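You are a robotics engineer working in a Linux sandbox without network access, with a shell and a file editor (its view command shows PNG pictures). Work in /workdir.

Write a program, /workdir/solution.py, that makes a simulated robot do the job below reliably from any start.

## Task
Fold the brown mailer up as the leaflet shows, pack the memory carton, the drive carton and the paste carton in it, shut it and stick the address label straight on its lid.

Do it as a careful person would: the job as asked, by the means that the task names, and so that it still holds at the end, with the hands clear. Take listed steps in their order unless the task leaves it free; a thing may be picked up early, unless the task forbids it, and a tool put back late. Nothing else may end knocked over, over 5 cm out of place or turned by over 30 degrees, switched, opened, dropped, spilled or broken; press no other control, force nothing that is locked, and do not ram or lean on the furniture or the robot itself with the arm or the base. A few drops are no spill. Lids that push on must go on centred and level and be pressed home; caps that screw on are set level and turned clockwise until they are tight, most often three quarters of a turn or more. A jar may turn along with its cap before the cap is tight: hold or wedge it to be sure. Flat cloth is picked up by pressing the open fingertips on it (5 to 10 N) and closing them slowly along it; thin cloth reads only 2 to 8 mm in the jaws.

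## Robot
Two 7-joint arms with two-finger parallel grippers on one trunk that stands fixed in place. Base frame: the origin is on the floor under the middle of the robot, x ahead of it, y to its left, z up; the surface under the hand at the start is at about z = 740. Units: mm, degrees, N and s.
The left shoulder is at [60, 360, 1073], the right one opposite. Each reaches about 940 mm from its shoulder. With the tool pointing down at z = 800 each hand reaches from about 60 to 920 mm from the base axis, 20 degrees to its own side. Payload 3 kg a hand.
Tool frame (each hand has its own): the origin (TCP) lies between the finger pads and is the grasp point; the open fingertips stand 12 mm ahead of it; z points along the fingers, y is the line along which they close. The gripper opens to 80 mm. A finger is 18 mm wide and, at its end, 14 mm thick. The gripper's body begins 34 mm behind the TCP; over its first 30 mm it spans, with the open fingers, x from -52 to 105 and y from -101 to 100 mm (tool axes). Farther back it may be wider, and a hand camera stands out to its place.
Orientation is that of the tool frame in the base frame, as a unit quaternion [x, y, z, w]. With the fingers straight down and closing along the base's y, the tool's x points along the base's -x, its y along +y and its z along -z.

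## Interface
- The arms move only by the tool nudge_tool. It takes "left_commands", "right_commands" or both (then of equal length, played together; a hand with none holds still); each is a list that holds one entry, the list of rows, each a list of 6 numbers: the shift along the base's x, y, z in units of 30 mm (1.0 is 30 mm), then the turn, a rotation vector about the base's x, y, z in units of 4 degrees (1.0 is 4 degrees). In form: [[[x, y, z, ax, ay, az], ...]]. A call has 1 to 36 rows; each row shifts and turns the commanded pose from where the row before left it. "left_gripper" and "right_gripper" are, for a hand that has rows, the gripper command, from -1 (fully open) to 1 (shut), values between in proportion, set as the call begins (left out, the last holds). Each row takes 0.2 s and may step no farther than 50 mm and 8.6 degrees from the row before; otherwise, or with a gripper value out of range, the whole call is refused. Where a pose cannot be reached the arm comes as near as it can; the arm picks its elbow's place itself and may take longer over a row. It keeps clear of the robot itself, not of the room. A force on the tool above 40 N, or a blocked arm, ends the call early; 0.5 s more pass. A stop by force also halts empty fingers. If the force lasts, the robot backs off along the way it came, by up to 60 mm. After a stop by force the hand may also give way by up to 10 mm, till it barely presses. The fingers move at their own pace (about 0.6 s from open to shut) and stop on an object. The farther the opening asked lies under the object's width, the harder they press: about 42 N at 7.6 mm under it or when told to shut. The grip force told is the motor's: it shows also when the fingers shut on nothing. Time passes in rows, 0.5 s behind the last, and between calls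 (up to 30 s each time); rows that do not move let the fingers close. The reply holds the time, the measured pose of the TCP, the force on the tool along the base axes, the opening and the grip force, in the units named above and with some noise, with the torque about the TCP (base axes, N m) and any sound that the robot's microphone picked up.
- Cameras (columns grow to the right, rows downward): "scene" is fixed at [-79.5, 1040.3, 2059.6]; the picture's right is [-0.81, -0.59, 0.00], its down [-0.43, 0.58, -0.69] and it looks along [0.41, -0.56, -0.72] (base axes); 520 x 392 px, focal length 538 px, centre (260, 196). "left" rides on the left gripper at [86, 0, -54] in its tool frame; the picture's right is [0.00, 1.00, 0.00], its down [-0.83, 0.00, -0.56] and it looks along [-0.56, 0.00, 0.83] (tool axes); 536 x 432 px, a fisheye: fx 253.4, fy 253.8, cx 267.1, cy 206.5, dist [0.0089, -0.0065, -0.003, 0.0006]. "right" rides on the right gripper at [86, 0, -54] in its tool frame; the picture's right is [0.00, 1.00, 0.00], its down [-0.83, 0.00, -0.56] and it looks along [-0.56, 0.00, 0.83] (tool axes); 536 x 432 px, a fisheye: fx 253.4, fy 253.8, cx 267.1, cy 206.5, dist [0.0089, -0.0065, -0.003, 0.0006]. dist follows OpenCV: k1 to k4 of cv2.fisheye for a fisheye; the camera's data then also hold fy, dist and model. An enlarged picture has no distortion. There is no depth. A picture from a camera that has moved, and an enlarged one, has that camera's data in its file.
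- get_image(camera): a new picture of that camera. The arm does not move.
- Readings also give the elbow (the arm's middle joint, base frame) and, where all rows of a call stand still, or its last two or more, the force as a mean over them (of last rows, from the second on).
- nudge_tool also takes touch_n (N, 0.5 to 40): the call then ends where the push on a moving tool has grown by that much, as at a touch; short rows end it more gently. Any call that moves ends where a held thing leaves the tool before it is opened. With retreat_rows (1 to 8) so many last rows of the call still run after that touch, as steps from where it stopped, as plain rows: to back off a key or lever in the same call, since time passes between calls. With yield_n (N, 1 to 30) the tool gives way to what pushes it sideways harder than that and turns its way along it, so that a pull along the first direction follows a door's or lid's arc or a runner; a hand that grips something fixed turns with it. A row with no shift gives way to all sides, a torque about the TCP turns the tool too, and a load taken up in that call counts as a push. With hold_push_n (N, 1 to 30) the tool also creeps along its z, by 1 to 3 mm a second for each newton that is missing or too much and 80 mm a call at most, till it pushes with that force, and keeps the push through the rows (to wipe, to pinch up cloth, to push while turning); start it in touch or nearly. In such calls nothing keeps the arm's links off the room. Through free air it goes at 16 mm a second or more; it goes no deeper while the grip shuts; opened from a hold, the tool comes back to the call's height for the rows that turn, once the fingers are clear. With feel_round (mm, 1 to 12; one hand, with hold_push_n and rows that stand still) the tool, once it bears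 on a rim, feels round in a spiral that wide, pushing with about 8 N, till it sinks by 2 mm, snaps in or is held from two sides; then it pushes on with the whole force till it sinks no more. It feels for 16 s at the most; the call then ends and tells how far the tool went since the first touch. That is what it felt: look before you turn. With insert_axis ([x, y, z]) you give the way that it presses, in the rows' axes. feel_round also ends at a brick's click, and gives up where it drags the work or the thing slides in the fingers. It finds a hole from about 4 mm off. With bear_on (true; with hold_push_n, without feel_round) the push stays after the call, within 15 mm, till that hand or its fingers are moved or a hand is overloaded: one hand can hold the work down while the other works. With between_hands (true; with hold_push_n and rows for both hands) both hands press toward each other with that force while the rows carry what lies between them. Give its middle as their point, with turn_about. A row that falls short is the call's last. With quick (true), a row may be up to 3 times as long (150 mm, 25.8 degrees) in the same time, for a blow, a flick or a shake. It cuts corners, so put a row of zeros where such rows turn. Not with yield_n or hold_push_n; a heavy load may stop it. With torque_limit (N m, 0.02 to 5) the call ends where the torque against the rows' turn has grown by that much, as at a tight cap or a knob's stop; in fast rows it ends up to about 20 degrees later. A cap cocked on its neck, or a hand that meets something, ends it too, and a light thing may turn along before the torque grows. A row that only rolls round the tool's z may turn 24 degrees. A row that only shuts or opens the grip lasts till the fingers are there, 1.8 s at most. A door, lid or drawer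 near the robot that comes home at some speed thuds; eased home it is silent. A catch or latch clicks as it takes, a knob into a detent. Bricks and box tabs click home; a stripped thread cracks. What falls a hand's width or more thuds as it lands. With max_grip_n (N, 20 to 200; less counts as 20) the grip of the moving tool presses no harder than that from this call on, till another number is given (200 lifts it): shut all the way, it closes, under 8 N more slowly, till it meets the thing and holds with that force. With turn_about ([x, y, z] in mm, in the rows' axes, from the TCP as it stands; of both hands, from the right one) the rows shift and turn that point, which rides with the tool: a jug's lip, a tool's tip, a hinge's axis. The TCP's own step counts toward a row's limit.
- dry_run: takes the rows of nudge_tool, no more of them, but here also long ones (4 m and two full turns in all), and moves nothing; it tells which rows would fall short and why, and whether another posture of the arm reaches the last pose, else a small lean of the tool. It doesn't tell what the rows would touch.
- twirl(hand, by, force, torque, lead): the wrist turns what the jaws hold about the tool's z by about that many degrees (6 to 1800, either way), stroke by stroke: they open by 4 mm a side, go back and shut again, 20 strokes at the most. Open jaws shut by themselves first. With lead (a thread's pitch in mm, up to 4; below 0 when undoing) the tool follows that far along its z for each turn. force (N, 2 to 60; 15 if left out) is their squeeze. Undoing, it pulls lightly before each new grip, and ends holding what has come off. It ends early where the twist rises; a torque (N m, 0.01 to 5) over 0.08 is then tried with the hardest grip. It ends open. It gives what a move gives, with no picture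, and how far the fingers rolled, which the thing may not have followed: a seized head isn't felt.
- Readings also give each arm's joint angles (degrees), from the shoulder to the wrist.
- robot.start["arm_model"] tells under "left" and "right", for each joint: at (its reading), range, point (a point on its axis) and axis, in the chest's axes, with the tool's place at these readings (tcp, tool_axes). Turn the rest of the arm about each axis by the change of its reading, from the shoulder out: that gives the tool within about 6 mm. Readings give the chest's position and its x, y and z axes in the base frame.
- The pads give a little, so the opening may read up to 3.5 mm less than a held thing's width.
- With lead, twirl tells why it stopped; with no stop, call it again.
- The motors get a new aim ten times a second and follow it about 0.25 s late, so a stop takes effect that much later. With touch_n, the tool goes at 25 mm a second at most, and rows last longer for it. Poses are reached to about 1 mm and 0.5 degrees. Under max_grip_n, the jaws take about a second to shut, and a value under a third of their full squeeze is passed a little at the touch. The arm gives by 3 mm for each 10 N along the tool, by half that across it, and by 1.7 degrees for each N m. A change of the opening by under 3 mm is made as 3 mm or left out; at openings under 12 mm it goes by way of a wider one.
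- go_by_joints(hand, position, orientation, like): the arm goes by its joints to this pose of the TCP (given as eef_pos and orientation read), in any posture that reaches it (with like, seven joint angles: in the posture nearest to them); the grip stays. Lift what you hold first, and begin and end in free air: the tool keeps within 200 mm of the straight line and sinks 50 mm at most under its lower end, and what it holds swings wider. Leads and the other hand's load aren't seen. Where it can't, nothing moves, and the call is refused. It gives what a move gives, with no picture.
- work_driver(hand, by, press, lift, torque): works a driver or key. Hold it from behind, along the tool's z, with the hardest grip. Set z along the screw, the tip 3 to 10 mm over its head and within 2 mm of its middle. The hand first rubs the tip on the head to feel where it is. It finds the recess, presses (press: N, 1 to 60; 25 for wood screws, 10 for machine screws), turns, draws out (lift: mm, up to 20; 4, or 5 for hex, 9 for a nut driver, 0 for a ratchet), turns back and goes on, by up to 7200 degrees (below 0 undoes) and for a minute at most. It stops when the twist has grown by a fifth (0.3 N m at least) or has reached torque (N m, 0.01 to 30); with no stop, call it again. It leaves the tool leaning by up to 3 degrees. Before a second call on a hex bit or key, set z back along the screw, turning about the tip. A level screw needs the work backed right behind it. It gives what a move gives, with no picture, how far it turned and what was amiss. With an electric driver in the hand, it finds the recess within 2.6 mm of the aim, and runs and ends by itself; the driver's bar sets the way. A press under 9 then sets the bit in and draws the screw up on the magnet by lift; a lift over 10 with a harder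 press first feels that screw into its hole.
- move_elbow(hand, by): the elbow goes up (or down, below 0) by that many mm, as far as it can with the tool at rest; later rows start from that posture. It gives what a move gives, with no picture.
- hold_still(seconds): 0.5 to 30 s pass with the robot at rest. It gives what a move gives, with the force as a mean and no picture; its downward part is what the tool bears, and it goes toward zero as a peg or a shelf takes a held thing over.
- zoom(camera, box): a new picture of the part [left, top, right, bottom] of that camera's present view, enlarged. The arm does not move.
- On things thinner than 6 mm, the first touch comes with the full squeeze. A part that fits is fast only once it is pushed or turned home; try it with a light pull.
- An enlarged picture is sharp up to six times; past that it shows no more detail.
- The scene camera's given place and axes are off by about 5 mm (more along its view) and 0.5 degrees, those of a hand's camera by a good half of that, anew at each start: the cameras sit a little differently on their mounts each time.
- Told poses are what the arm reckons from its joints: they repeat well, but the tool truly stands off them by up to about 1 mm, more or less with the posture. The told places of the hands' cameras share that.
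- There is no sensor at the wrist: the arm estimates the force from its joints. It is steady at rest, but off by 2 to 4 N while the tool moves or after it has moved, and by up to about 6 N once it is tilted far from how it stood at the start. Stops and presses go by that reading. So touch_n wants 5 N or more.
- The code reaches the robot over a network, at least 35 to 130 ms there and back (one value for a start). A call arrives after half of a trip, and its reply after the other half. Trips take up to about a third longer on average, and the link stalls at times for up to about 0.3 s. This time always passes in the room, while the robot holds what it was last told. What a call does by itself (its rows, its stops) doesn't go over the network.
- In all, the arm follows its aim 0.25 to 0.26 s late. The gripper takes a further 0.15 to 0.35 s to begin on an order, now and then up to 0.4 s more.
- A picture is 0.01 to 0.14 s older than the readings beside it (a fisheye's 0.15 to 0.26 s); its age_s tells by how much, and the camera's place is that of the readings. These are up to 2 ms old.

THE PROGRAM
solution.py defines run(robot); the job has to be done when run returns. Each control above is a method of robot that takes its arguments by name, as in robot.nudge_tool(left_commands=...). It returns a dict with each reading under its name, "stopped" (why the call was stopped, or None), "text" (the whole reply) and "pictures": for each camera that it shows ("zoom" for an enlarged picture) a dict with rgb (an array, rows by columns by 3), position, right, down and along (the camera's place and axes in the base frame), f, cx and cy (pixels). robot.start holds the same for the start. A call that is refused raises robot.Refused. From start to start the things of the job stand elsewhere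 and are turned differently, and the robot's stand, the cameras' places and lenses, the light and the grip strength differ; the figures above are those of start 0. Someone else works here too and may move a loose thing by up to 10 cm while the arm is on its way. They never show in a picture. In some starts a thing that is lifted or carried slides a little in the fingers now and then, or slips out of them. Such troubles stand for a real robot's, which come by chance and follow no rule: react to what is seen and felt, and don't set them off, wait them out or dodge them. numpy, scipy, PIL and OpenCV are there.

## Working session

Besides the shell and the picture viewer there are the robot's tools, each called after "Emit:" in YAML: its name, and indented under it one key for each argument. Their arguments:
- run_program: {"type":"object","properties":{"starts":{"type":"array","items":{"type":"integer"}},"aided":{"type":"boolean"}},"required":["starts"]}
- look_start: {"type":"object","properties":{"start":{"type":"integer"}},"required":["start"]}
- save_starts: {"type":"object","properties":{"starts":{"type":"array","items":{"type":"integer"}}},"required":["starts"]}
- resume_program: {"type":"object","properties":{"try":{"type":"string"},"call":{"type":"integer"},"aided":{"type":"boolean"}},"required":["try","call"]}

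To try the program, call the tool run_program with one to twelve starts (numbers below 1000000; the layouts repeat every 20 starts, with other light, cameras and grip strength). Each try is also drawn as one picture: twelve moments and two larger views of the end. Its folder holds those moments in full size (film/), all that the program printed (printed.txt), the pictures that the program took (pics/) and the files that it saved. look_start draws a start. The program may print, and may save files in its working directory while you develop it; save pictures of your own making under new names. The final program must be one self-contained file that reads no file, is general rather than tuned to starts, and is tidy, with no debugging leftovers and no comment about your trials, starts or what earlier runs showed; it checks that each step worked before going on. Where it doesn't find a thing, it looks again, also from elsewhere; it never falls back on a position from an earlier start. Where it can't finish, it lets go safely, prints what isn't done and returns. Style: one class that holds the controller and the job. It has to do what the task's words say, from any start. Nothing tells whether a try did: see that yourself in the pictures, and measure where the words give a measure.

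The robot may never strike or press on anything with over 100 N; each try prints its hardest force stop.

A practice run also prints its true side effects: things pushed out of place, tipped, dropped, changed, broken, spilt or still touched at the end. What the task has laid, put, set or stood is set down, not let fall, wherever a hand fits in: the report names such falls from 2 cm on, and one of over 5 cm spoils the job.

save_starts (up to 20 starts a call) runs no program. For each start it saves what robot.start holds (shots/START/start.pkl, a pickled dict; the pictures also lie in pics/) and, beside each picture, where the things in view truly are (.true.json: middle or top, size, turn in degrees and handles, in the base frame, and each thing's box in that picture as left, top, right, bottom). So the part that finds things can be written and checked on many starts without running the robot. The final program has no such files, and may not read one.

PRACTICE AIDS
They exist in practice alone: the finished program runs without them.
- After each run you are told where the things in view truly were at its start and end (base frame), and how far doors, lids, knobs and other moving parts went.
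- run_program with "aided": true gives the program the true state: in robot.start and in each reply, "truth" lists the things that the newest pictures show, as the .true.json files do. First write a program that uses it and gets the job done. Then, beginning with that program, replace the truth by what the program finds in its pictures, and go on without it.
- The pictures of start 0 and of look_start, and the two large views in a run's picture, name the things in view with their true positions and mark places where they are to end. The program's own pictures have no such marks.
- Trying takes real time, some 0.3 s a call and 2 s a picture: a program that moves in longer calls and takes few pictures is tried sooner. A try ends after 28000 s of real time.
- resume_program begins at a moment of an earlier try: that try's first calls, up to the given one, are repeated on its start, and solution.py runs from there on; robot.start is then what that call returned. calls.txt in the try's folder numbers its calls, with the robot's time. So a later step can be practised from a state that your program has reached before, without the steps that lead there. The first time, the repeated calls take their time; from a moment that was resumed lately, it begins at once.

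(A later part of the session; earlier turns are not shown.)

```bash
cd /workdir; ls dev; cat dev/lib.py
```

```text
blank_ortho.png
e1.py
e10.py
e11.py
e12.py
e13.py
e14.py
e15.py
e16.py
e17.py
e18.py
e19.py
e2.py
e20.py
e21.py
e22.py
e23.py
e24.py
e25.py
e26.py
e27.py
e28.py
e29.py
e3.py
e30.py
e31.py
e32.py
e33.py
e34.py
e4.py
e5.py
e6.py
e7.py
e8.py
e9.py
geo.py
layouts.py
lib.py
maps.py
mk.sh
mont.py
show.sh
steps.py
steps_old.py
steps_x.py
vis.py
import numpy as np, json, pickle
from PIL import Image
from scipy.spatial.transform import Rotation as Rot, Slerp
np.set_printoptions(precision=1, suppress=True, linewidth=200)
L,Rr='left','right'
def V(*a): return np.array(a,float)
def unit(v): v=np.asarray(v,float); return v/np.linalg.norm(v)
def rot(axis,deg): return Rot.from_rotvec(unit(axis)*np.radians(deg)).as_matrix()
X,Y,Z=np.eye(3)
DOWN=np.array([[-1,0,0],[0,1,0],[0,0,-1.]])
def frame(z,x):
    z=unit(z); x=unit(np.asarray(x,float)-z*np.dot(x,z)); return np.column_stack([x,np.cross(z,x),z])
class Dev:
    def __init__(s,robot):
        s.robot=robot; s.r=robot.start; s.T={}; s.n=0; s.moved=(L,Rr)
        s.upd(robot.start)
        s.cmd={h:s.pose(h) for h in (L,Rr)}
    def upd(s,r):
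        if 'left_eef_pos' in r: s.r=r
        t=r.get('truth')
        if t:
            for x in (t['things'] if isinstance(t,dict) else t): s.T[x['name'].replace('brown mailer ','')]=x
            s.last=[x['name'].replace('brown mailer ','') for x in (t['things'] if isinstance(t,dict) else t)]
        return r
    def pose(s,h): return np.array(s.r[h+'_eef_pos'],float), Rot.from_quat(s.r[h+'_orientation']).as_matrix()
    def F(s,h): return np.array(s.r[h+'_contact_force'])
    def ang(s):
        ab=lambda n:''.join(w[0] for w in n.split()).upper()
        m=s.T.get('brown mailer',dict(centre=[],yaw=0,tilt=0))
        return ' '.join(f"{ab(n)}={s.T[n]['now']:.0f}" for n in sorted(s.last) if 'now' in s.T[n] and abs(s.T[n]['now'])>1.6)+f" | M {[int(c) for c in m['centre']]} {m['yaw']:.0f} t{m['tilt']}"
    def log(s,tag=''):
        f=lambda a,n=1:','.join(f'{x:.{n}f}' for x in a)
        print(f"[{s.n}] {tag} t{s.r['time']:.0f}", *[f"{h[0]}({f(s.loc(h))}) F({f(s.M.T@s.F(h),0)}) w{s.r[h+'_grip_width']:.0f} j{f(s.r[h+'_joint angles'][4:6],0)}" for h in s.moved], s.ang() if s.T else '', (s.r['stopped'] or '')[:70], s.extra()[-110:])
    def path(s,left=None,right=None,step=25,turn=6,grip=None,tag='',**kw):
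        """lists of (p,R) waypoints, equal length for both hands"""
        W={h:w for h,w in ((L,left),(Rr,right)) if w is not None}
        n=len(next(iter(W.values()))); s.moved=tuple(W)
        rows={h:[] for h in W}; cur={h:s.cmd[h] for h in W}
        for i in range(n):
            d={h:(W[h][i][0]-cur[h][0],Rot.from_matrix(W[h][i][1]@cur[h][1].T).as_rotvec(degrees=True)) for h in W}
            k=max(1,*[int(np.ceil(max(np.linalg.norm(a)/step,np.linalg.norm(b)/turn)-1e-6)) for a,b in d.values()])
            for h in W:
                rows[h]+=[list(d[h][0]/k/30)+list(d[h][1]/k/4)]*k; cur[h]=W[h][i]
        N=len(next(iter(rows.values())))
        for i in range(0,N,36):
            a={h+'_commands':[rows[h][i:i+36]] for h in W}
            for h,g in (grip or {}).items(): a[h+'_gripper']=float(np.clip(1-g/40,-1,1))
            s.upd(s.robot.nudge_tool(**a,**kw)); s.n+=1
            if s.r['stopped']:
                print('  STOP',s.n,s.r['stopped'][:200])
                break
        for h in W:
            p,R=s.pose(h); err=np.linalg.norm(p-cur[h][0]); short=s.extra(); f=np.linalg.norm(s.F(h))
            ea=Rot.from_matrix(R@cur[h][1].T).magnitude()*57.3
            lost=f<5 and (err>2.5 or ea>2)
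            s.cmd[h]=(p,R) if s.r['stopped'] or short or lost else cur[h]
            if not s.r['stopped'] and (short or lost): print('  !!',s.n,h,'err',round(err,1),round(ea,1),short[-90:])
            if short and 'would meet' in short or 'at its end' in short: s.log('short'); raise SystemExit
        if tag: s.log(tag)
        return s.r
    def go(s,left=None,right=None,**kw):
        return s.path([left] if left is not None else None,[right] if right is not None else None,**kw)
    def pic(s,cam,name=None,box=None):
        r=s.robot.zoom(camera=cam,box=[float(b) for b in box]) if box is not None else s.robot.get_image(camera=cam)
        s.n+=1; s.upd(r); p=next(iter(r['pictures'].values()))
        if name:
            Image.fromarray(np.asarray(p['rgb']).astype(np.uint8)).save(name+'.png'); pickle.dump(p,open(name+'.pkl','wb'))
        return p
    def scene_zoom(s,P,half,name):
        if not hasattr(s,'scene'): s.scene=s.robot.start.get('pictures',{}).get('scene') or s.pic('scene')
        c=s.scene
        d=np.array(P)-c['position']; z=d@c['along']; u=c['cx']+c['f']*(d@c['right'])/z; v=c['cy']+c['f']*(d@c['down'])/z; w=c['f']*half/z
        return s.pic('scene',name,[max(0,u-w),max(0,v-w*.75),min(520,u+w),min(392,v+w*.75)])
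    def mailer(s):
        m=s.T['brown mailer']; s.O=V(m['centre'][0],m['centre'][1],740); s.M=rot(Z,m['yaw']+90)
    def dry(s,h,W):
        cur=s.cmd[h]; rows=[]
        for p,R in W:
            rows.append(list((p-cur[0])/30)+list(Rot.from_matrix(R@cur[1].T).as_rotvec(degrees=True)/4)); cur=(p,R)
        return s.robot.dry_run(**{h+'_commands':[rows]})
    def flat(s):
        N={'brown mailer':(0,0),'lid':(179.5,0),'tuck flap':(265,0),'left inner wall':(0,206.7),'right inner wall':(0,-206.7),'left outer wall':(0,132),'right outer wall':(0,-132),'back wall':(90.5,0),'left wall top':(0,169.7),'right wall top':(0,-169.7)}
        k=[n for n in N if n in s.T]; a=np.array([complex(*N[n]) for n in k]); b=np.array([complex(*s.T[n]['centre'][:2]) for n in k])
        r=np.sum((b-b.mean())*np.conj(a-a.mean())); r/=abs(r); o=b.mean()-r*a.mean()
        s.O=V(o.real,o.imag,740); s.M=rot(Z,np.degrees(np.angle(r))); print('flat',s.O,np.degrees(np.angle(r)))
    def wait(s,t): s.upd(s.robot.hold_still(seconds=t)); s.n+=1
    def P(s,u,v,z): return s.O+s.M@V(u,v,z)
    def tool(s,xdir,tilt=0,zdir=None):
        """tool pointing down, camera side toward xdir (mailer frame); tilt leans the hand toward the camera side"""
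        x=s.M@V(*xdir); x=unit(x); z=-Z*np.cos(np.radians(tilt))-x*np.sin(np.radians(tilt))
        return frame(z,x)
    def shift(s,h,d,**kw):
        p,R=s.cmd[h]; return s.go(**{h:(p+np.asarray(d,float),R)},**kw)
    def loc(s,h): return s.M.T@(s.pose(h)[0]-s.O)
    def extra(s):
        keep=[l for l in s.r['text'].split('\n') if not any(l.startswith(k) for k in ('time','left_','right_','chest','left joints','right joints'))]
        return ' / '.join(k for k in keep if not k.startswith(("stopped","stops so far")))[:400]
    def bear(s,h,n=15):
        s.upd(s.robot.nudge_tool(**{h+'_commands':[[[0]*6]*5]},hold_push_n=n,bear_on=True)); s.n+=1; s.cmd[h]=s.pose(h); s.moved=(h,); s.log('bear')
    def feel(s,h,d,force,step=1.5,far=20):
        d=unit(d); f0=s.F(h)
        for i in range(int(far/step)):
            s.shift(h,d*step)
            if -(s.F(h)-f0)@d>force: return True
        return False

    def p(s,h,W,**kw): return s.path(**{h:W},**kw)
def r2(a,x,y):
    t=np.radians(a); return V(x*np.cos(t)-y*np.sin(t),x*np.sin(t)+y*np.cos(t))
HAND={1:L,-1:Rr}
TH=1.35
def fw_pose(d,sd,a,r=57,v=65,lean=15):
    """hand on side sd gripping the front wall standing at angle a"""
    E=r2(a,r,0); return d.P(-56.5-E[0],sd*v,TH+E[1]), rot(d.M@Y,a-90)@d.tool((0,sd,0),lean)
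def chain_edge(a,rel,depth):
    I=V(98,TH)+r2(a,68.3,0)+r2(a+rel/2,6.8,0); ab=a+rel
    return I+(r2(ab,67.4,-TH)-V(0,depth) if ab<90 else r2(ab,67.4-depth,-TH))
def jaw(d,sd,g,v,z,lean,u=0):
    """body along v; (v,z) is the outer finger's pad edge"""
    c=V(v,z)+r2(90-lean,12,g/2); return d.P(u,sd*c[0],c[1]),rot(d.M@X,-sd*lean)@d.tool((-1,0,0))
def iw_pt(a,b,rho):
    return V(98,TH)+r2(a,68.3,0)+r2(a+(b-a)*.75,6.8,0)+r2(b,rho,-TH)
def hold_iw(d,sd,a,b,rho):
    c=V(98,TH)+r2(a,68.3,0)+r2(a+(b-a)*.75,6.8,0)+r2(b,rho,0)
    return d.P(0,sd*c[0],c[1]),rot(d.M@X,-sd*(90-b))@d.tool((-1,0,0))
```

```bash
cd /workdir; cat dev/steps.py
```

```text
def pin(d,h,u,v,lean=0,sd=1,over=7):
    R=d.tool((0,sd,0) if sd else (1,0,0),lean); low=2.7+9*np.sin(np.radians(lean))
    return lambda z:(d.P(u,v,low+(z if z else -over))-12*R[:,2],R)
def planar(d,h):
    p,R=d.pose(h); return (p+12*R[:,2])*V(1,1,0),np.degrees(np.arctan2(R[1,1],R[0,1]))
def attach(d,h): d.att=(h,*planar(d,h),d.O.copy(),d.M.copy())
def follow(d):
    h,p0,y0,O,M=d.att; p,y=planar(d,h); Q=rot(Z,y-y0); d.O=p+Q@(O-p0); d.M=Q@M
def where(d): return f"est {d.O[0]:.1f} {d.O[1]:.1f} {np.degrees(np.arctan2(d.M[1,0],d.M[0,0]))-90:.1f}"
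def push(d,h,axis,force,W,tag='',grip=None):
    """rows through the poses W, keeping a push along axis"""
    rows=[]; cur=W[0]
    for p,R in W[1:]:
        rows.append(list((p-cur[0])/30)+list(Rot.from_matrix(R@cur[1].T).as_rotvec(degrees=True)/4)); cur=(p,R)
    d.upd(d.robot.nudge_tool(**{h+'_commands':[rows]},**({} if grip is None else {h+'_gripper':1-grip/40}),hold_push_n=force,insert_axis=[float(x) for x in axis])); d.n+=1; d.moved=(h,)
    f=-d.F(h)@axis; d.cmd[h]=(d.pose(h)[0]+axis*max(f,0)*.35,W[-1][1])
    if tag or d.r['stopped']: d.log(tag)
    return f
def hold_wing(d,a,w,phi=0,rho=47,cam=-1,sd=-1,bend=0):
    e0=V(np.cos(np.radians(a)),0,np.sin(np.radians(a))); a=a+bend; e1=V(np.cos(np.radians(a)),0,np.sin(np.radians(a))); n=V(-e1[2],0,e1[0])
    wd=np.cos(np.radians(w))*sd*Y+np.sin(np.radians(w))*n
    p=V(56.5,sd*87.5,TH)+68*e0+66*e1+rho*wd; c,s=np.cos(np.radians(phi)),np.sin(np.radians(phi))
    return d.P(*p),d.M@frame(-(c*wd+s*e1),cam*(c*e1-s*wd))
def flap(d,hinge,out,r,xdir,lean=0,drift=0):
    """poses of a shut hand whose tip edge lies o under the free edge of a flap standing at angle a"""
    out=V(*out,0); side=abs(out@V(*xdir))>.5; slope=0 if side else 15
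    def pose(a,o=0,gap=0,up=0):
        R=d.tool(xdir,np.interp(a,[50,100],[0,lean])); E=r2(a,r,-TH)-r2(max(a,90+slope),o,0)
        p=V(*hinge,TH+E[1]+up)+out*(E[0]+gap+(8 if side else 12.5))+Y*(drift if o else 0)
        return d.P(*p)-12*R[:,2],R
    pose.r=r; pose.out=out
    return pose
def edge_axis(d,pose,a): return -d.M@pose.out*np.cos(np.radians(a))-Z*np.sin(np.radians(a))
def edge_start(d,h,pose,force=9):
    axis=lambda a:edge_axis(d,pose,a)
    d.p(h,[pose(0,0,-14,6)],step=30); d.p(h,[pose(0,0,-14)],step=3)
    dz=pose.dz=d.pose(h)[0][2]-pose(0,0,0,2.7)[0][2]
    d.p(h,[pose(0,0,-14,6),pose(0,0,6,6)],step=10)
    for attempt in range(3):
        if not pinned(d): repin(d)
        up=dz+.65; f=0
        low=pose(0,0,6,up); d.p(h,[pose(0,0,6,up+2),low,low],step=8)
        e=d.pose(h)[0][2]-low[0][2]
        if abs(e)>.8: d.shift(h,-Z*e*.5)
        f1=push(d,h,axis(0),force,[low]*7); e3=d.pose(h)[0][2]-low[0][2]; follow(d)
        print(f'dz{dz:.1f} e{e:.1f},{e3:.1f} F{f1:.0f} r{(pose(0)[0]-d.pose(h)[0])@axis(0):.1f}')
        if not d.r['stopped']: f=push(d,h,axis(20),force,[pose(a) for a in (0,1.5,4,7,10,14,18,22,26,30,34,38,42,42,42)],'lift'); follow(d)
        z=d.loc(h)[2]-8; p,R=d.pose(h); d.p(h,[(p-axis(0)*7+3*Z,d.cmd[h][1]),pose(0,0,0,z*.8+4),pose(0,0,7,z*.4+4)],step=25); d.cmd[h]=d.pose(h)[0],d.cmd[h][1]; follow(d)
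        if f>3.5: break
    else: raise SystemExit
def edge_fold(d,h,pose,top,dwell=0,press=0):
    axis=lambda a:edge_axis(d,pose,a)
    low=pose(0,.01,5,pose.dz+2.5); d.p(h,[low],step=20)
    f=push(d,h,axis(0),8,[low]*8)
    f=push(d,h,axis(10),8,[pose(a,10) for a in (9,12,16,21,27,33,39,45,51,57)],'lift2'); follow(d)
    d.p(h,[pose(a,11) for a in list(range(70,top,8))+[top]],step=13,tag=None if press else 'arc')
    if press: push(d,h,axis(60),press,[d.cmd[h]]*16,'press')
    if dwell: d.wait(dwell)
    d.p(h,[pose(a,11) for a in np.linspace(top,top*.5,4)[1:]]+[pose(top*.5,1,12,15)],step=28,tag='free'); follow(d)
def hop(d,h,pose,z=100,grip=None,down=25):
    p,R=d.cmd[h]; top=740+12+z; up=lambda q:V(q[0],q[1],max(q[2],top))
    if p[2]<top-1: d.p(h,[(up(p),R)],step=45)
    d.p(h,[(up(pose[0]),pose[1])],step=48,turn=8.5,grip=None if grip is None else {h:grip})
    if pose[0][2]<top-1: d.p(h,[pose],step=down)
def edge_lift(d,h,pose,top,force=9,dwell=0,z=100):
    if not pinned(d): repin(d)
    hop(d,h,pose(0,0,-14,z),z,0); edge_start(d,h,pose,force); edge_fold(d,h,pose,top,dwell)
def pinned(d): return d.r[d.att[0]+'_grip_width']<20 or d.F(d.att[0])[2]>15
def repin(d,force=25):
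    h=d.att[0]
    for _ in range(2):
        c=d.cmd[h][0] if _ else d.pose(h)[0]; c=c+(d.F(h)-force*Z)*V(.4,.4,.36); R=d.cmd[h][1]
        if not _: d.cmd[h]=d.pose(h); R=d.pose(h)[1]
        d.p(h,[(c,R)],step=4,tag='repin' if _ else None); d.cmd[h]=(c,R)
def set_pin(d,h,A,force=25):
    d.p(h,[A(4)],step=30); d.p(h,[A(0)],step=4); d.cmd[h]=A(0); c=A(0)[0]+(d.F(h)-force*Z)*V(.4,.4,.36); d.p(h,[(c,A(0)[1])],step=3,tag='pin'); d.cmd[h]=(c,A(0)[1]); attach(d,h)
def back_ear(d,sd): return flap(d,(86,sd*95.2),(0,sd),53.3,(0,sd,0),8)
def wing_flap(d,sd): return flap(d,(191,sd*87),(0,sd),60,(0,sd,0),8)
def front_flap(d,sd): return flap(d,(-56.5,sd*22),(-1,0),69,(0,sd,0),10,sd*58)
def inner_flap(d,sd): return flap(d,(0,sd*169.7),(0,sd),70.8,(-1,0,0))
def front_ear(d,sd):
    W=HAND[sd]
    hop(d,W,ear_pose(d,sd,-32,50),100,50,down=30)
    d.p(W,[ear_pose(d,sd,e,50) for e in range(-10,125,12)],step=20)
    d.p(W,[ear_nip(d,sd,20)]*3,grip={W:20},step=8,tag='nip')
    d.wait(3)
    d.p(W,[ear_pose(d,sd,122,50),ear_pose(d,sd,100,50),ear_pose(d,sd,85,50),ear_pose(d,sd,85,50,90)],grip={W:50},step=20,tag='rest')
def away(d,h,sd): hop(d,h,(d.P(30,sd*270,160),d.tool((0,sd,0))),110)
def put_pin(d,h,A,z=100):
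    d.cmd[h]=(d.pose(h)[0],d.cmd[h][1]); hop(d,h,A(z),z,80); set_pin(d,h,A)
def unpin(d,z=100):
    h=d.att[0]; follow(d); d.shift(h,Z*(z+d.pose(h)[0][2]-d.cmd[h][0][2]),step=35)
def raise_front(d,sd):
    W,H=HAND[sd],HAND[-sd]; A=pin(d,H,60,-sd*38,20,-sd,over=8); fw=front_flap(d,sd)
    d.go(**{H:A(70),W:fw(0,0,-14,90)},grip={H:80,W:0},step=48,turn=8.5)
    set_pin(d,H,A); edge_start(d,W,fw,10)
    unpin(d,10); set_pin(d,H,pin(d,H,120,-sd*42,18,-sd,over=9))
    edge_fold(d,W,fw,134,3,26)
def grab_front(d,sd,a=87):
    H=HAND[sd]
    hop(d,H,fw_pose(d,sd,a,125),110,44)
    d.p(H,[fw_pose(d,sd,a)],step=25)
    d.p(H,[fw_pose(d,sd,a)],grip={H:0},tag='front'); attach(d,H)
def release(d,h,g=44,back=65):
    d.p(h,[d.cmd[h]]*2,grip={h:g}); d.shift(h,-d.cmd[h][1][:,2]*back,step=35)
def move_blank(d,sd,O,heading):
    H=HAND[sd]; O0,M0=d.O.copy(),d.M.copy(); turn=(heading-np.degrees(np.arctan2(M0[1,0],M0[0,0]))+180)%360-180; W=[]
    p,R=d.cmd[H]
    for t in np.linspace(0,1,8)[1:]:
        Q=rot(Z,turn*t); W.append((O0+(O-O0)*t+Q@(p-O0)+Z*(1 if t<1 else 0),Q@R))
    d.p(H,W,step=12,turn=4,tag='moved'); follow(d); print(where(d))
def lift_back(d):
    W=Rr
    unpin(d); put_pin(d,L,pin(d,L,0,200,5,over=11))
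    hop(d,W,hold_wing(d,0,62,0,95),100,44)
    d.p(W,[hold_wing(d,0,62)],step=20)
    d.p(W,[hold_wing(d,0,62)],grip={W:0},tag='grasp')
    wf=lambda a:np.interp(a,[0,80],[62,0])
    d.p(W,[hold_wing(d,a,wf(a),bend=min(5,a/2)) for a in (5,10,15,20,28,36,44,52,60,68,76,84,91)],step=25,turn=8.5,tag='carry')
    d.wait(3)
def regrip_lid(d):
    W=Rr
    d.p(W,[hold_wing(d,a,np.interp(a,[44,85],[25,0]),bend=2) for a in (84,76,68,60,52,44)],step=28,turn=8.5,tag='down')
    d.p(W,[d.cmd[W]]*3,grip={W:76},tag='rest')
    d.p(W,[hold_lid(d,-1,42,2,15,124,76),hold_lid(d,-1,42,2,34,104,88),hold_lid(d,-1,42,2)],step=20,turn=8,tag='at corner')
    d.p(W,[d.cmd[W]]*2,grip={W:0},tag='corner')
    if d.r['right_grip_width']<1.5: raise SystemExit
    d.p(W,[hold_lid(d,-1,a,np.interp(a,[42,60],[2,10])) for a in (48,56,64,72,80,88)],step=25,turn=8.5,tag='up')
    push(d,W,-Z,9,[d.cmd[W]]*8,"seated")
    unpin(d,40); attach(d,W); d.pic('scene'); d.log('unpinned')
def hold_lid(d,sd,a,bend,phi=36,v=74,r=93,back=0):
    e0=V(np.cos(np.radians(a)),0,np.sin(np.radians(a))); a=a+bend; e1=V(np.cos(np.radians(a)),0,np.sin(np.radians(a))); wd=sd*Y
    c,s=np.cos(np.radians(phi)),np.sin(np.radians(phi)); z=-(c*wd+s*e1)
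    return d.P(*(V(56.5,sd*v,TH)+68*e0+r*e1-z*(back+12))),d.M@frame(z,s*wd-c*e1)
def nod(q): return q[0],q[1]@rot(Y,-8)
def grip_iw(d,sd,a,b,rho=52):
    c=V(98,TH)+r2(a,68.3,0)+r2(a+(b-a)*.25,6.8,0)+r2(b,rho,0)
    return nod((d.P(0,sd*c[0],c[1]),rot(d.M@X,-sd*(90-b))@d.tool((-1,0,0))))
def lift_side(d,sd):
    W=HAND[sd]; J=lambda g,v,z,lean:nod(jaw(d,sd,g,v,z,lean,-6)); G=lambda a,b,rho=52:grip_iw(d,sd,a,b,rho)
    iw=inner_flap(d,sd); hop(d,W,iw(0,0,-14,30),30,0); edge_start(d,W,iw,8); edge_fold(d,W,iw,112,1)
    d.p(W,[J(45,230,90,22)],grip={W:45},step=30); d.p(W,[J(45,205,24,22),G(2,66)],step=15,tag='insert')
    d.p(W,[G(2,66)]*2,grip={W:20}); d.p(W,[G(2,66)]*2,grip={W:0},tag='grasp')
    d.p(W,[G(a,b) for a,b in ((12,74),(24,82),(35,90),(50,99))],step=12,tag='carry50')
    d.p(W,[G(a,b) for a,b in ((60,104),(70,109),(80,113),(90,116))],step=12,tag='carry')
    d.wait(3.5)
    d.p(W,[G(75,108),G(60,100),G(50,95)],step=15)
    d.p(W,[G(50,95)]*3,grip={W:58})
    d.p(W,[G(50,95,100)],step=25,tag='rest')
def straddle(d,sd):
    W=HAND[sd]; J=lambda g,v,z,lean:nod(jaw(d,sd,g,v,z,lean,-6))
    d.p(W,[J(58,240,120,35),J(58,215,50,45)],step=30)
    d.p(W,[J(58,150,38,45)],step=12,tag='s1')
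    d.p(W,[J(58,124,44,42),J(58,110,50,34)],step=10,tag='s2')
    d.p(W,[J(58,100,55,25),J(58,98.5,52,12)],step=8,tag='s3')
    d.p(W,[J(40,98.5,46,5),J(40,98.5,37,0)],grip={W:40},step=8,tag='s5')
    d.p(W,[J(24,99,34,0)],grip={W:24},step=8,tag='s6')
    d.p(W,[J(9,99.4,33,0)]*4,grip={W:0},tag='pinch'); print(d.extra())
def news(d):
    names=[l.split(':')[0] for l in d.r['text'].split('\n')]; seen=d.__dict__.setdefault('seen',set())
    new=[l[:120] for l,n in zip(d.r['text'].split('\n'),names) if n not in seen or 'click' in l]; first=not seen; seen.update(names)
    if new and not first: print('    NEW',new)
def seat(d,sd):
    W=HAND[sd]
    push(d,W,-Z,20,[d.cmd[W]]*7,'seat'); news(d)
    p,R=d.pose(W); d.cmd[W]=p,R
    d.p(W,[(p-Z*6,R)]+[(p-Z*9,R)]*4,grip={W:12.5},tag='open13'); news(d)
    d.p(W,[d.cmd[W]]*3,grip={W:30},tag='open30'); news(d)
    d.p(W,[(d.pose(W)[0]+Z*6,R)],step=4,tag='eased'); news(d)
    return d.T[('left' if sd>0 else 'right')+' inner wall']['now']+d.T[('left' if sd>0 else 'right')+' wall top']['now']>170
def palm(d,sd):
    W=HAND[sd]; J=lambda g,v,z,lean:nod(jaw(d,sd,g,v,z,lean,-6))
    d.p(W,[J(32,99.4,33,5),J(32,99.4,32,10),J(32,99.4,32,10)],grip={W:32},step=8,tag='open32')
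    push(d,W,-Z,22,[J(32,99.4,32,l) for l in (10,10,10,10,10,10,8,6,4,2,0,0,0,0)],'palm'); news(d)
    z=d.loc(W)[2]-12
    d.p(W,[J(26,99.4,z+2.5,0)]*2,step=6,grip={W:26})
    d.p(W,[J(9,99.4,z+3,0)]*7,grip={W:0},step=4,tag='pinch2'); news(d)
def leave_wall(d,sd):
    W=HAND[sd]; d.p(W,[d.cmd[W]]*3,grip={W:40},tag='open'); news(d); d.shift(W,V(0,0,70),tag='up')
def swap_lid(d):
    hop(d,L,hold_lid(d,1,87,8,back=70),150,50)
    d.p(L,[hold_lid(d,1,87,8)],step=20)
    d.p(L,[hold_lid(d,1,87,8)]*2,grip={L:0},tag='left corner')
    d.p(Rr,[d.cmd[Rr]]*2,grip={Rr:44})
    d.p(L,[hold_lid(d,1,87,2)],step=5); push(d,L,-Z,9,[d.cmd[L]]*8,'seated'); attach(d,L)
    A=hold_lid(d,-1,87,2,v=122,r=74); B=A[0]+d.M@X*40,A[1]
    d.p(Rr,[hold_lid(d,-1,87,2,v=105,r=100),A,B,B,B],step=15,tag='unfold')
    d.p(Rr,[A,hold_lid(d,-1,87,2,v=122,r=74,back=60)],step=25,tag='off')
def ear_pose(d,sd,e,g,z=40):
    c=r2(e,38,-TH); R=d.tool((0,sd,0),12)
    return d.P(-59.5+c[1]+np.interp(e,[75,105],[-18,0])-g/2,sd*(95+c[0]+9),z)-12*R[:,2],R
def ear_nip(d,sd,g):
    R=rot(d.M@Y,-3)@d.tool((0,sd,0),12); return d.P(-60+g/2-1.3,sd*69,40)-12*R[:,2],R
def lay(R,g,side,point,normal):
    """pose whose fingertip (side +-1, or 0 for both when shut) bears on the plane through point"""
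    x,y,z=R.T; c=point+normal*(9*abs(x@normal)+(7 if side else 14)*abs(y@normal))
    return c-12*z-side*(g/2+7)*y,R
def pack(d,name,v,lean=0):
    c=d.T[name]; a=np.radians(c['yaw']); x=V(np.cos(a),np.sin(a),0); w=c['size'][1]; top=c['size'][2]
    if x@V(-1,-.6,0)<0: x=-x
    R=frame(-Z,x)@rot(Y,-5); A=V(*c['centre'][:2],740+top-8)-12*R[:,2]
    hop(d,Rr,(A+Z*30,R),95,w+24); d.p(Rr,[(A,R)],step=12); f0=d.F(Rr)
    d.p(Rr,[(A,R)]*3,grip={Rr:0},max_grip_n=20,tag='gripped')
    Q=d.tool((-1,0,0))@rot(Y,-5); Q=rot(d.M@X,lean)@Q; B=d.P(-1,v,27.5)-12*Q[:,2]
    gate=d.P(-25,-260,112),Q
    hop(d,Rr,gate,95); d.p(Rr,[(d.P(-25,v,112),Q),(d.P(-4,v,112),Q)],step=35); d.wait(.6); d.log('above')
    d.p(Rr,[(B+Z*55,Q),(B+Z*10,Q)],step=20); d.p(Rr,[(B,Q)],step=5,tag='down')
    d.p(Rr,[(B,Q)]*2,grip={Rr:w+5},max_grip_n=200,tag='open'); d.p(Rr,[(B+Z*55,Q),(d.P(-25,v,112),Q)],step=30)
    d.pic(Rr,name[:3]); c=d.T[name]; print(name,d.M.T@(V(*c['centre'])-d.O),c['yaw'],c['tilt']); d.p(Rr,[gate],step=48)
def wing_pose(d,sd,w,dist=38,r=66,gap=0):
    t=np.radians(15); R=d.M@frame(V(0,-sd*np.cos(t),-np.sin(t)),-Z); w=np.radians(w)
    m=V(np.cos(w),sd*np.sin(w),0); wd=V(-np.sin(w),sd*np.cos(w),0)
    return lay(R,0,0,d.P(*(V(56.5,sd*87,69.35+r)+wd*dist+m*(TH+gap))),d.M@m)
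def fold_wing(d,sd,top=160):
    W=HAND[sd]
    d.p(W,[wing_pose(d,sd,0,90,gap=12)],step=40,turn=8.5,grip={W:0},tag='beside')
    d.p(W,[wing_pose(d,sd,0,gap=12)]+[wing_pose(d,sd,w) for w in range(0,91,15)],step=20,tag='w90')
    d.p(W,[wing_pose(d,sd,w) for w in np.linspace(90,top,6)[1:]],step=12,tag='top'); d.wait(2)
    d.p(W,[wing_pose(d,sd,w) for w in (140,120,100,85)]+[wing_pose(d,sd,85,gap=50)],step=25,tag='rest')
def lid_axes(a):
    a=np.radians(a); return V(-np.cos(a),0,np.sin(a)),V(np.sin(a),0,np.cos(a))
def ridge(a): return V(56.5,0,69.35)+109.5*lid_axes(a)[0]
def fork_R(d,lean): return rot(d.M@Y,lean)@d.tool((0,1,0))
def tuck_pose(d,tau,lean,g,s=50,gap=0,v=14):
    t,m=lid_axes(90-tau); R=fork_R(d,lean); side=np.sign(R[:,1]@d.M@-X)
    return lay(R,g,side,d.P(*(ridge(90)+s*t+(TH+gap)*m+Y*v)),d.M@m)
def fork(d,a,h,g,lean=47,v=14):
    """jaws astride the ridge of lid and tuck, which is h deep in them; the rear fingertip lies on the lid"""
    e,n=lid_axes(a); R=fork_R(d,lean+a-90); front=R[:,1]*np.sign(R[:,1]@d.M@-X)
    return d.P(*(ridge(a)-h/np.cos(np.radians(lean))*e+TH*n+Y*v))+front*g/2-12*R[:,2],R
def posture(d,h,pose,like):
    d.upd(d.robot.go_by_joints(hand=h,position=list(pose[0]),orientation=list(Rot.from_matrix(pose[1]).as_quat()),like=like)); d.n+=1; d.cmd[h]=d.pose(h); d.moved=(h,); d.log('posture'); print(d.r[h+'_joint angles'])
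def take_corner(d):
    C=lambda back=0:hold_lid(d,1,90,0,back=back)
    d.p(L,[C(80)],grip={L:50},step=40,turn=8); d.p(L,[C()],step=20); d.p(L,[C()]*3,grip={L:0},tag='corner')
    push(d,L,-Z,9,[d.cmd[L]]*8,'seated'); attach(d,L)
def hold_tuck(d,tau,back=0,sink=0):
    p,R=hold_lid(d,-1,90,0,15,68,151,back); Q=rot(d.M@Y,-tau); c=d.P(*ridge(90)); return c+Q@(p-c)-Z*sink+d.M@X*min(tau/8,3),Q@R
def take_tuck(d):
    d.p(Rr,[hold_tuck(d,0,70)],grip={Rr:40},step=30); d.p(Rr,[hold_tuck(d,0)],step=20); d.p(Rr,[hold_tuck(d,0)]*3,grip={Rr:0},tag='tuck held')
    release(d,L,44,80); push(d,Rr,-Z,9,[d.cmd[Rr]]*8,'seated')
def take_fork(d,g=64,lean=52):
    T=lambda tau,gap=0:tuck_pose(d,tau,lean,g,43,gap)
    hop(d,L,T(75,70),270,g)
    d.p(Rr,[hold_tuck(d,t,sink=.5) for t in np.linspace(0,75,9)],step=12,turn=6,tag='rolled')
    d.p(L,[T(75,15)],step=20); d.p(L,[T(75,1)],step=6,tag='on tuck')
    d.p(Rr,[d.cmd[Rr]]*3,grip={Rr:13}); d.cmd[Rr]=d.pose(Rr); d.shift(Rr,-d.cmd[Rr][1][:,2]*75,step=20,tag='off')
    d.p(L,[T(t) for t in (82,88,95,102)]+[fork(d,90,38,g,lean)],step=6,tag='forked')
def close_lid(d,g=64,lean=52):
    d.p(L,[fork(d,a,38,g,lean) for a in (82,74,66,58,50)],step=10,turn=4,tag='a50')
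    d.p(L,[fork(d,48,38,54,lean)]*3,grip={L:54},tag='narrow')
    d.p(L,[fork(d,a,38,54,lean) for a in (42,36,31,27)],step=8,turn=4,tag='a27')
    if d.r['stopped'] or d.F(L)[2]>11: return
    d.pic(L,'entry')
    d.p(L,[fork(d,26.5,38,67,lean),fork(d,26,38,80,lean),fork(d,26,38,80,lean)],grip={L:80},tag='wide')
    def down(a):
        e,n=lid_axes(a); R=fork_R(d,np.interp(a,[5,26],[0,lean-64])); return d.P(*(ridge(a)-62*e+TH*n+14*Y))+40*R[:,1]*np.sign(R[:,1]@d.M@-X)-12*R[:,2],R
    d.p(L,[down(a) for a in (21,16,10,5,2)],step=4,tag='down'); news(d)
    if d.r['stopped']: return
    d.shift(L,Z*40,tag='lifted'); d.wait(2); d.log()
    R=d.tool((0,1,0)); d.p(L,[(d.P(-36,0,120),R)],grip={L:0}); d.p(L,[(d.P(-36,0,88),R)],step=8)
    push(d,L,-Z,15,[d.cmd[L]]*8,'press'); news(d); d.cmd[L]=d.pose(L); d.shift(L,Z*80,tag='shut'); d.wait(5); d.log()
    return d.T['lid']['now']>80
def slant(f,tip,pitch):
    t=np.radians(pitch); z=f*np.cos(t)-Z*np.sin(t); return tip-12*z,frame(z,np.cross(f,Z))
def take_label(d):
    l=d.T['address label']; a=np.radians(l['yaw']+90); f=V(np.cos(a),np.sin(a),0); end=V(*l['centre'])-42.5*f
    A=lambda fwd,up:slant(f,end+f*fwd+Z*up,40); j5=125 if a<0 else -125
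    posture(d,L,A(-50,130),[0,25,0,135,j5,30,-70 if j5>0 else -110])
    d.p(L,[A(-25,12)],grip={L:50},step=25); d.p(L,[A(17.5,12)],step=10,tag='in')
    d.p(L,[d.cmd[L]]*5,grip={L:0},tag='grip')
    d.p(L,[A(20,25),A(28,50),A(34,70)],step=6); d.p(L,[A(10,140)],step=25,tag='peeled'); d.pic(L,'peeled'); print(d.T['address label'])
def lab(d,name,cam=L):
    d.pic(cam,name); l=d.T['address label']; print(name,d.M.T@(V(*l['centre'])-d.O),l['yaw'],l['tilt'],l['foot_top_z'])
def dab(d,u,v,up,lean=50):
    R=d.tool((1,0,0),lean); return d.P(u,v,70.2+up)-12*R[:,2]-9*R[:,0]*(lean>0),R
def stick_label(d,v=-18,pitch=50):
    def A(a3,a2,up=0):
        E=V(44,70.4+up)+r2(180-a3,28.3,0)+r2(180-a2,28.3,0)+r2(180-pitch,19.5,0); return slant(d.M@X,d.P(E[0],v,E[1]),pitch)
    posture(d,L,A(pitch,pitch,110),[45,19,-8,140,-110,22,-120])
    d.p(L,[A(pitch+5,pitch+3,15)],step=20)
    d.p(Rr,[(d.P(170,-230,190),d.tool((1,-.3,0),20)),(d.P(170,v,190),d.tool((1,0,0),20))],grip={Rr:80},step=40,turn=8.5,tag='behind'); lab(d,'l0',Rr)
    d.p(L,[A(pitch+5,pitch+3)]+[A(pitch-3*t,pitch-2*t) for t in np.linspace(0,pitch/3,6)],step=5,tag='touch')
    d.p(L,[A(0,8),A(0,0)],step=3,tag='laid'); lab(d,'l1',Rr)
    d.p(Rr,[dab(d,70,v,45),dab(d,30,v,14),dab(d,9,v,3)],grip={Rr:0},step=15); push(d,Rr,-Z,12,[d.cmd[Rr]]*7,'held'); news(d); lab(d,'l2')
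    p,R=d.cmd[L]; y=R[:,1]*np.sign(R[2,1])
    d.p(L,[(p+y*3,R),(p+y*7,R),(p+y*7,R)],grip={L:14},tag='open'); lab(d,'l3')
    for k in range(3): d.shift(L,-d.M@X*7,step=2,tag='back'); news(d); lab(d,f'l{4+k}')
    d.shift(L,-d.M@X*30+Z*10,step=6,tag='back38'); lab(d,'l7')
    d.shift(L,Z*60+d.M@Y*200,tag='up',step=40)
    d.cmd[Rr]=d.pose(Rr); d.shift(Rr,Z*30); d.p(Rr,[dab(d,30,v,40,0)],turn=8); lab(d,'l8',Rr)
    for u in (31,2,-27):
        d.p(Rr,[dab(d,u,v,20,0),dab(d,u,v,2,0)],step=8); push(d,Rr,-Z,10,[d.cmd[Rr]]*6,'dab'); news(d); d.cmd[Rr]=d.pose(Rr); d.shift(Rr,Z*20)
    d.shift(Rr,Z*100,tag='done'); lab(d,'l9',Rr); print(d.T['address label'])
```

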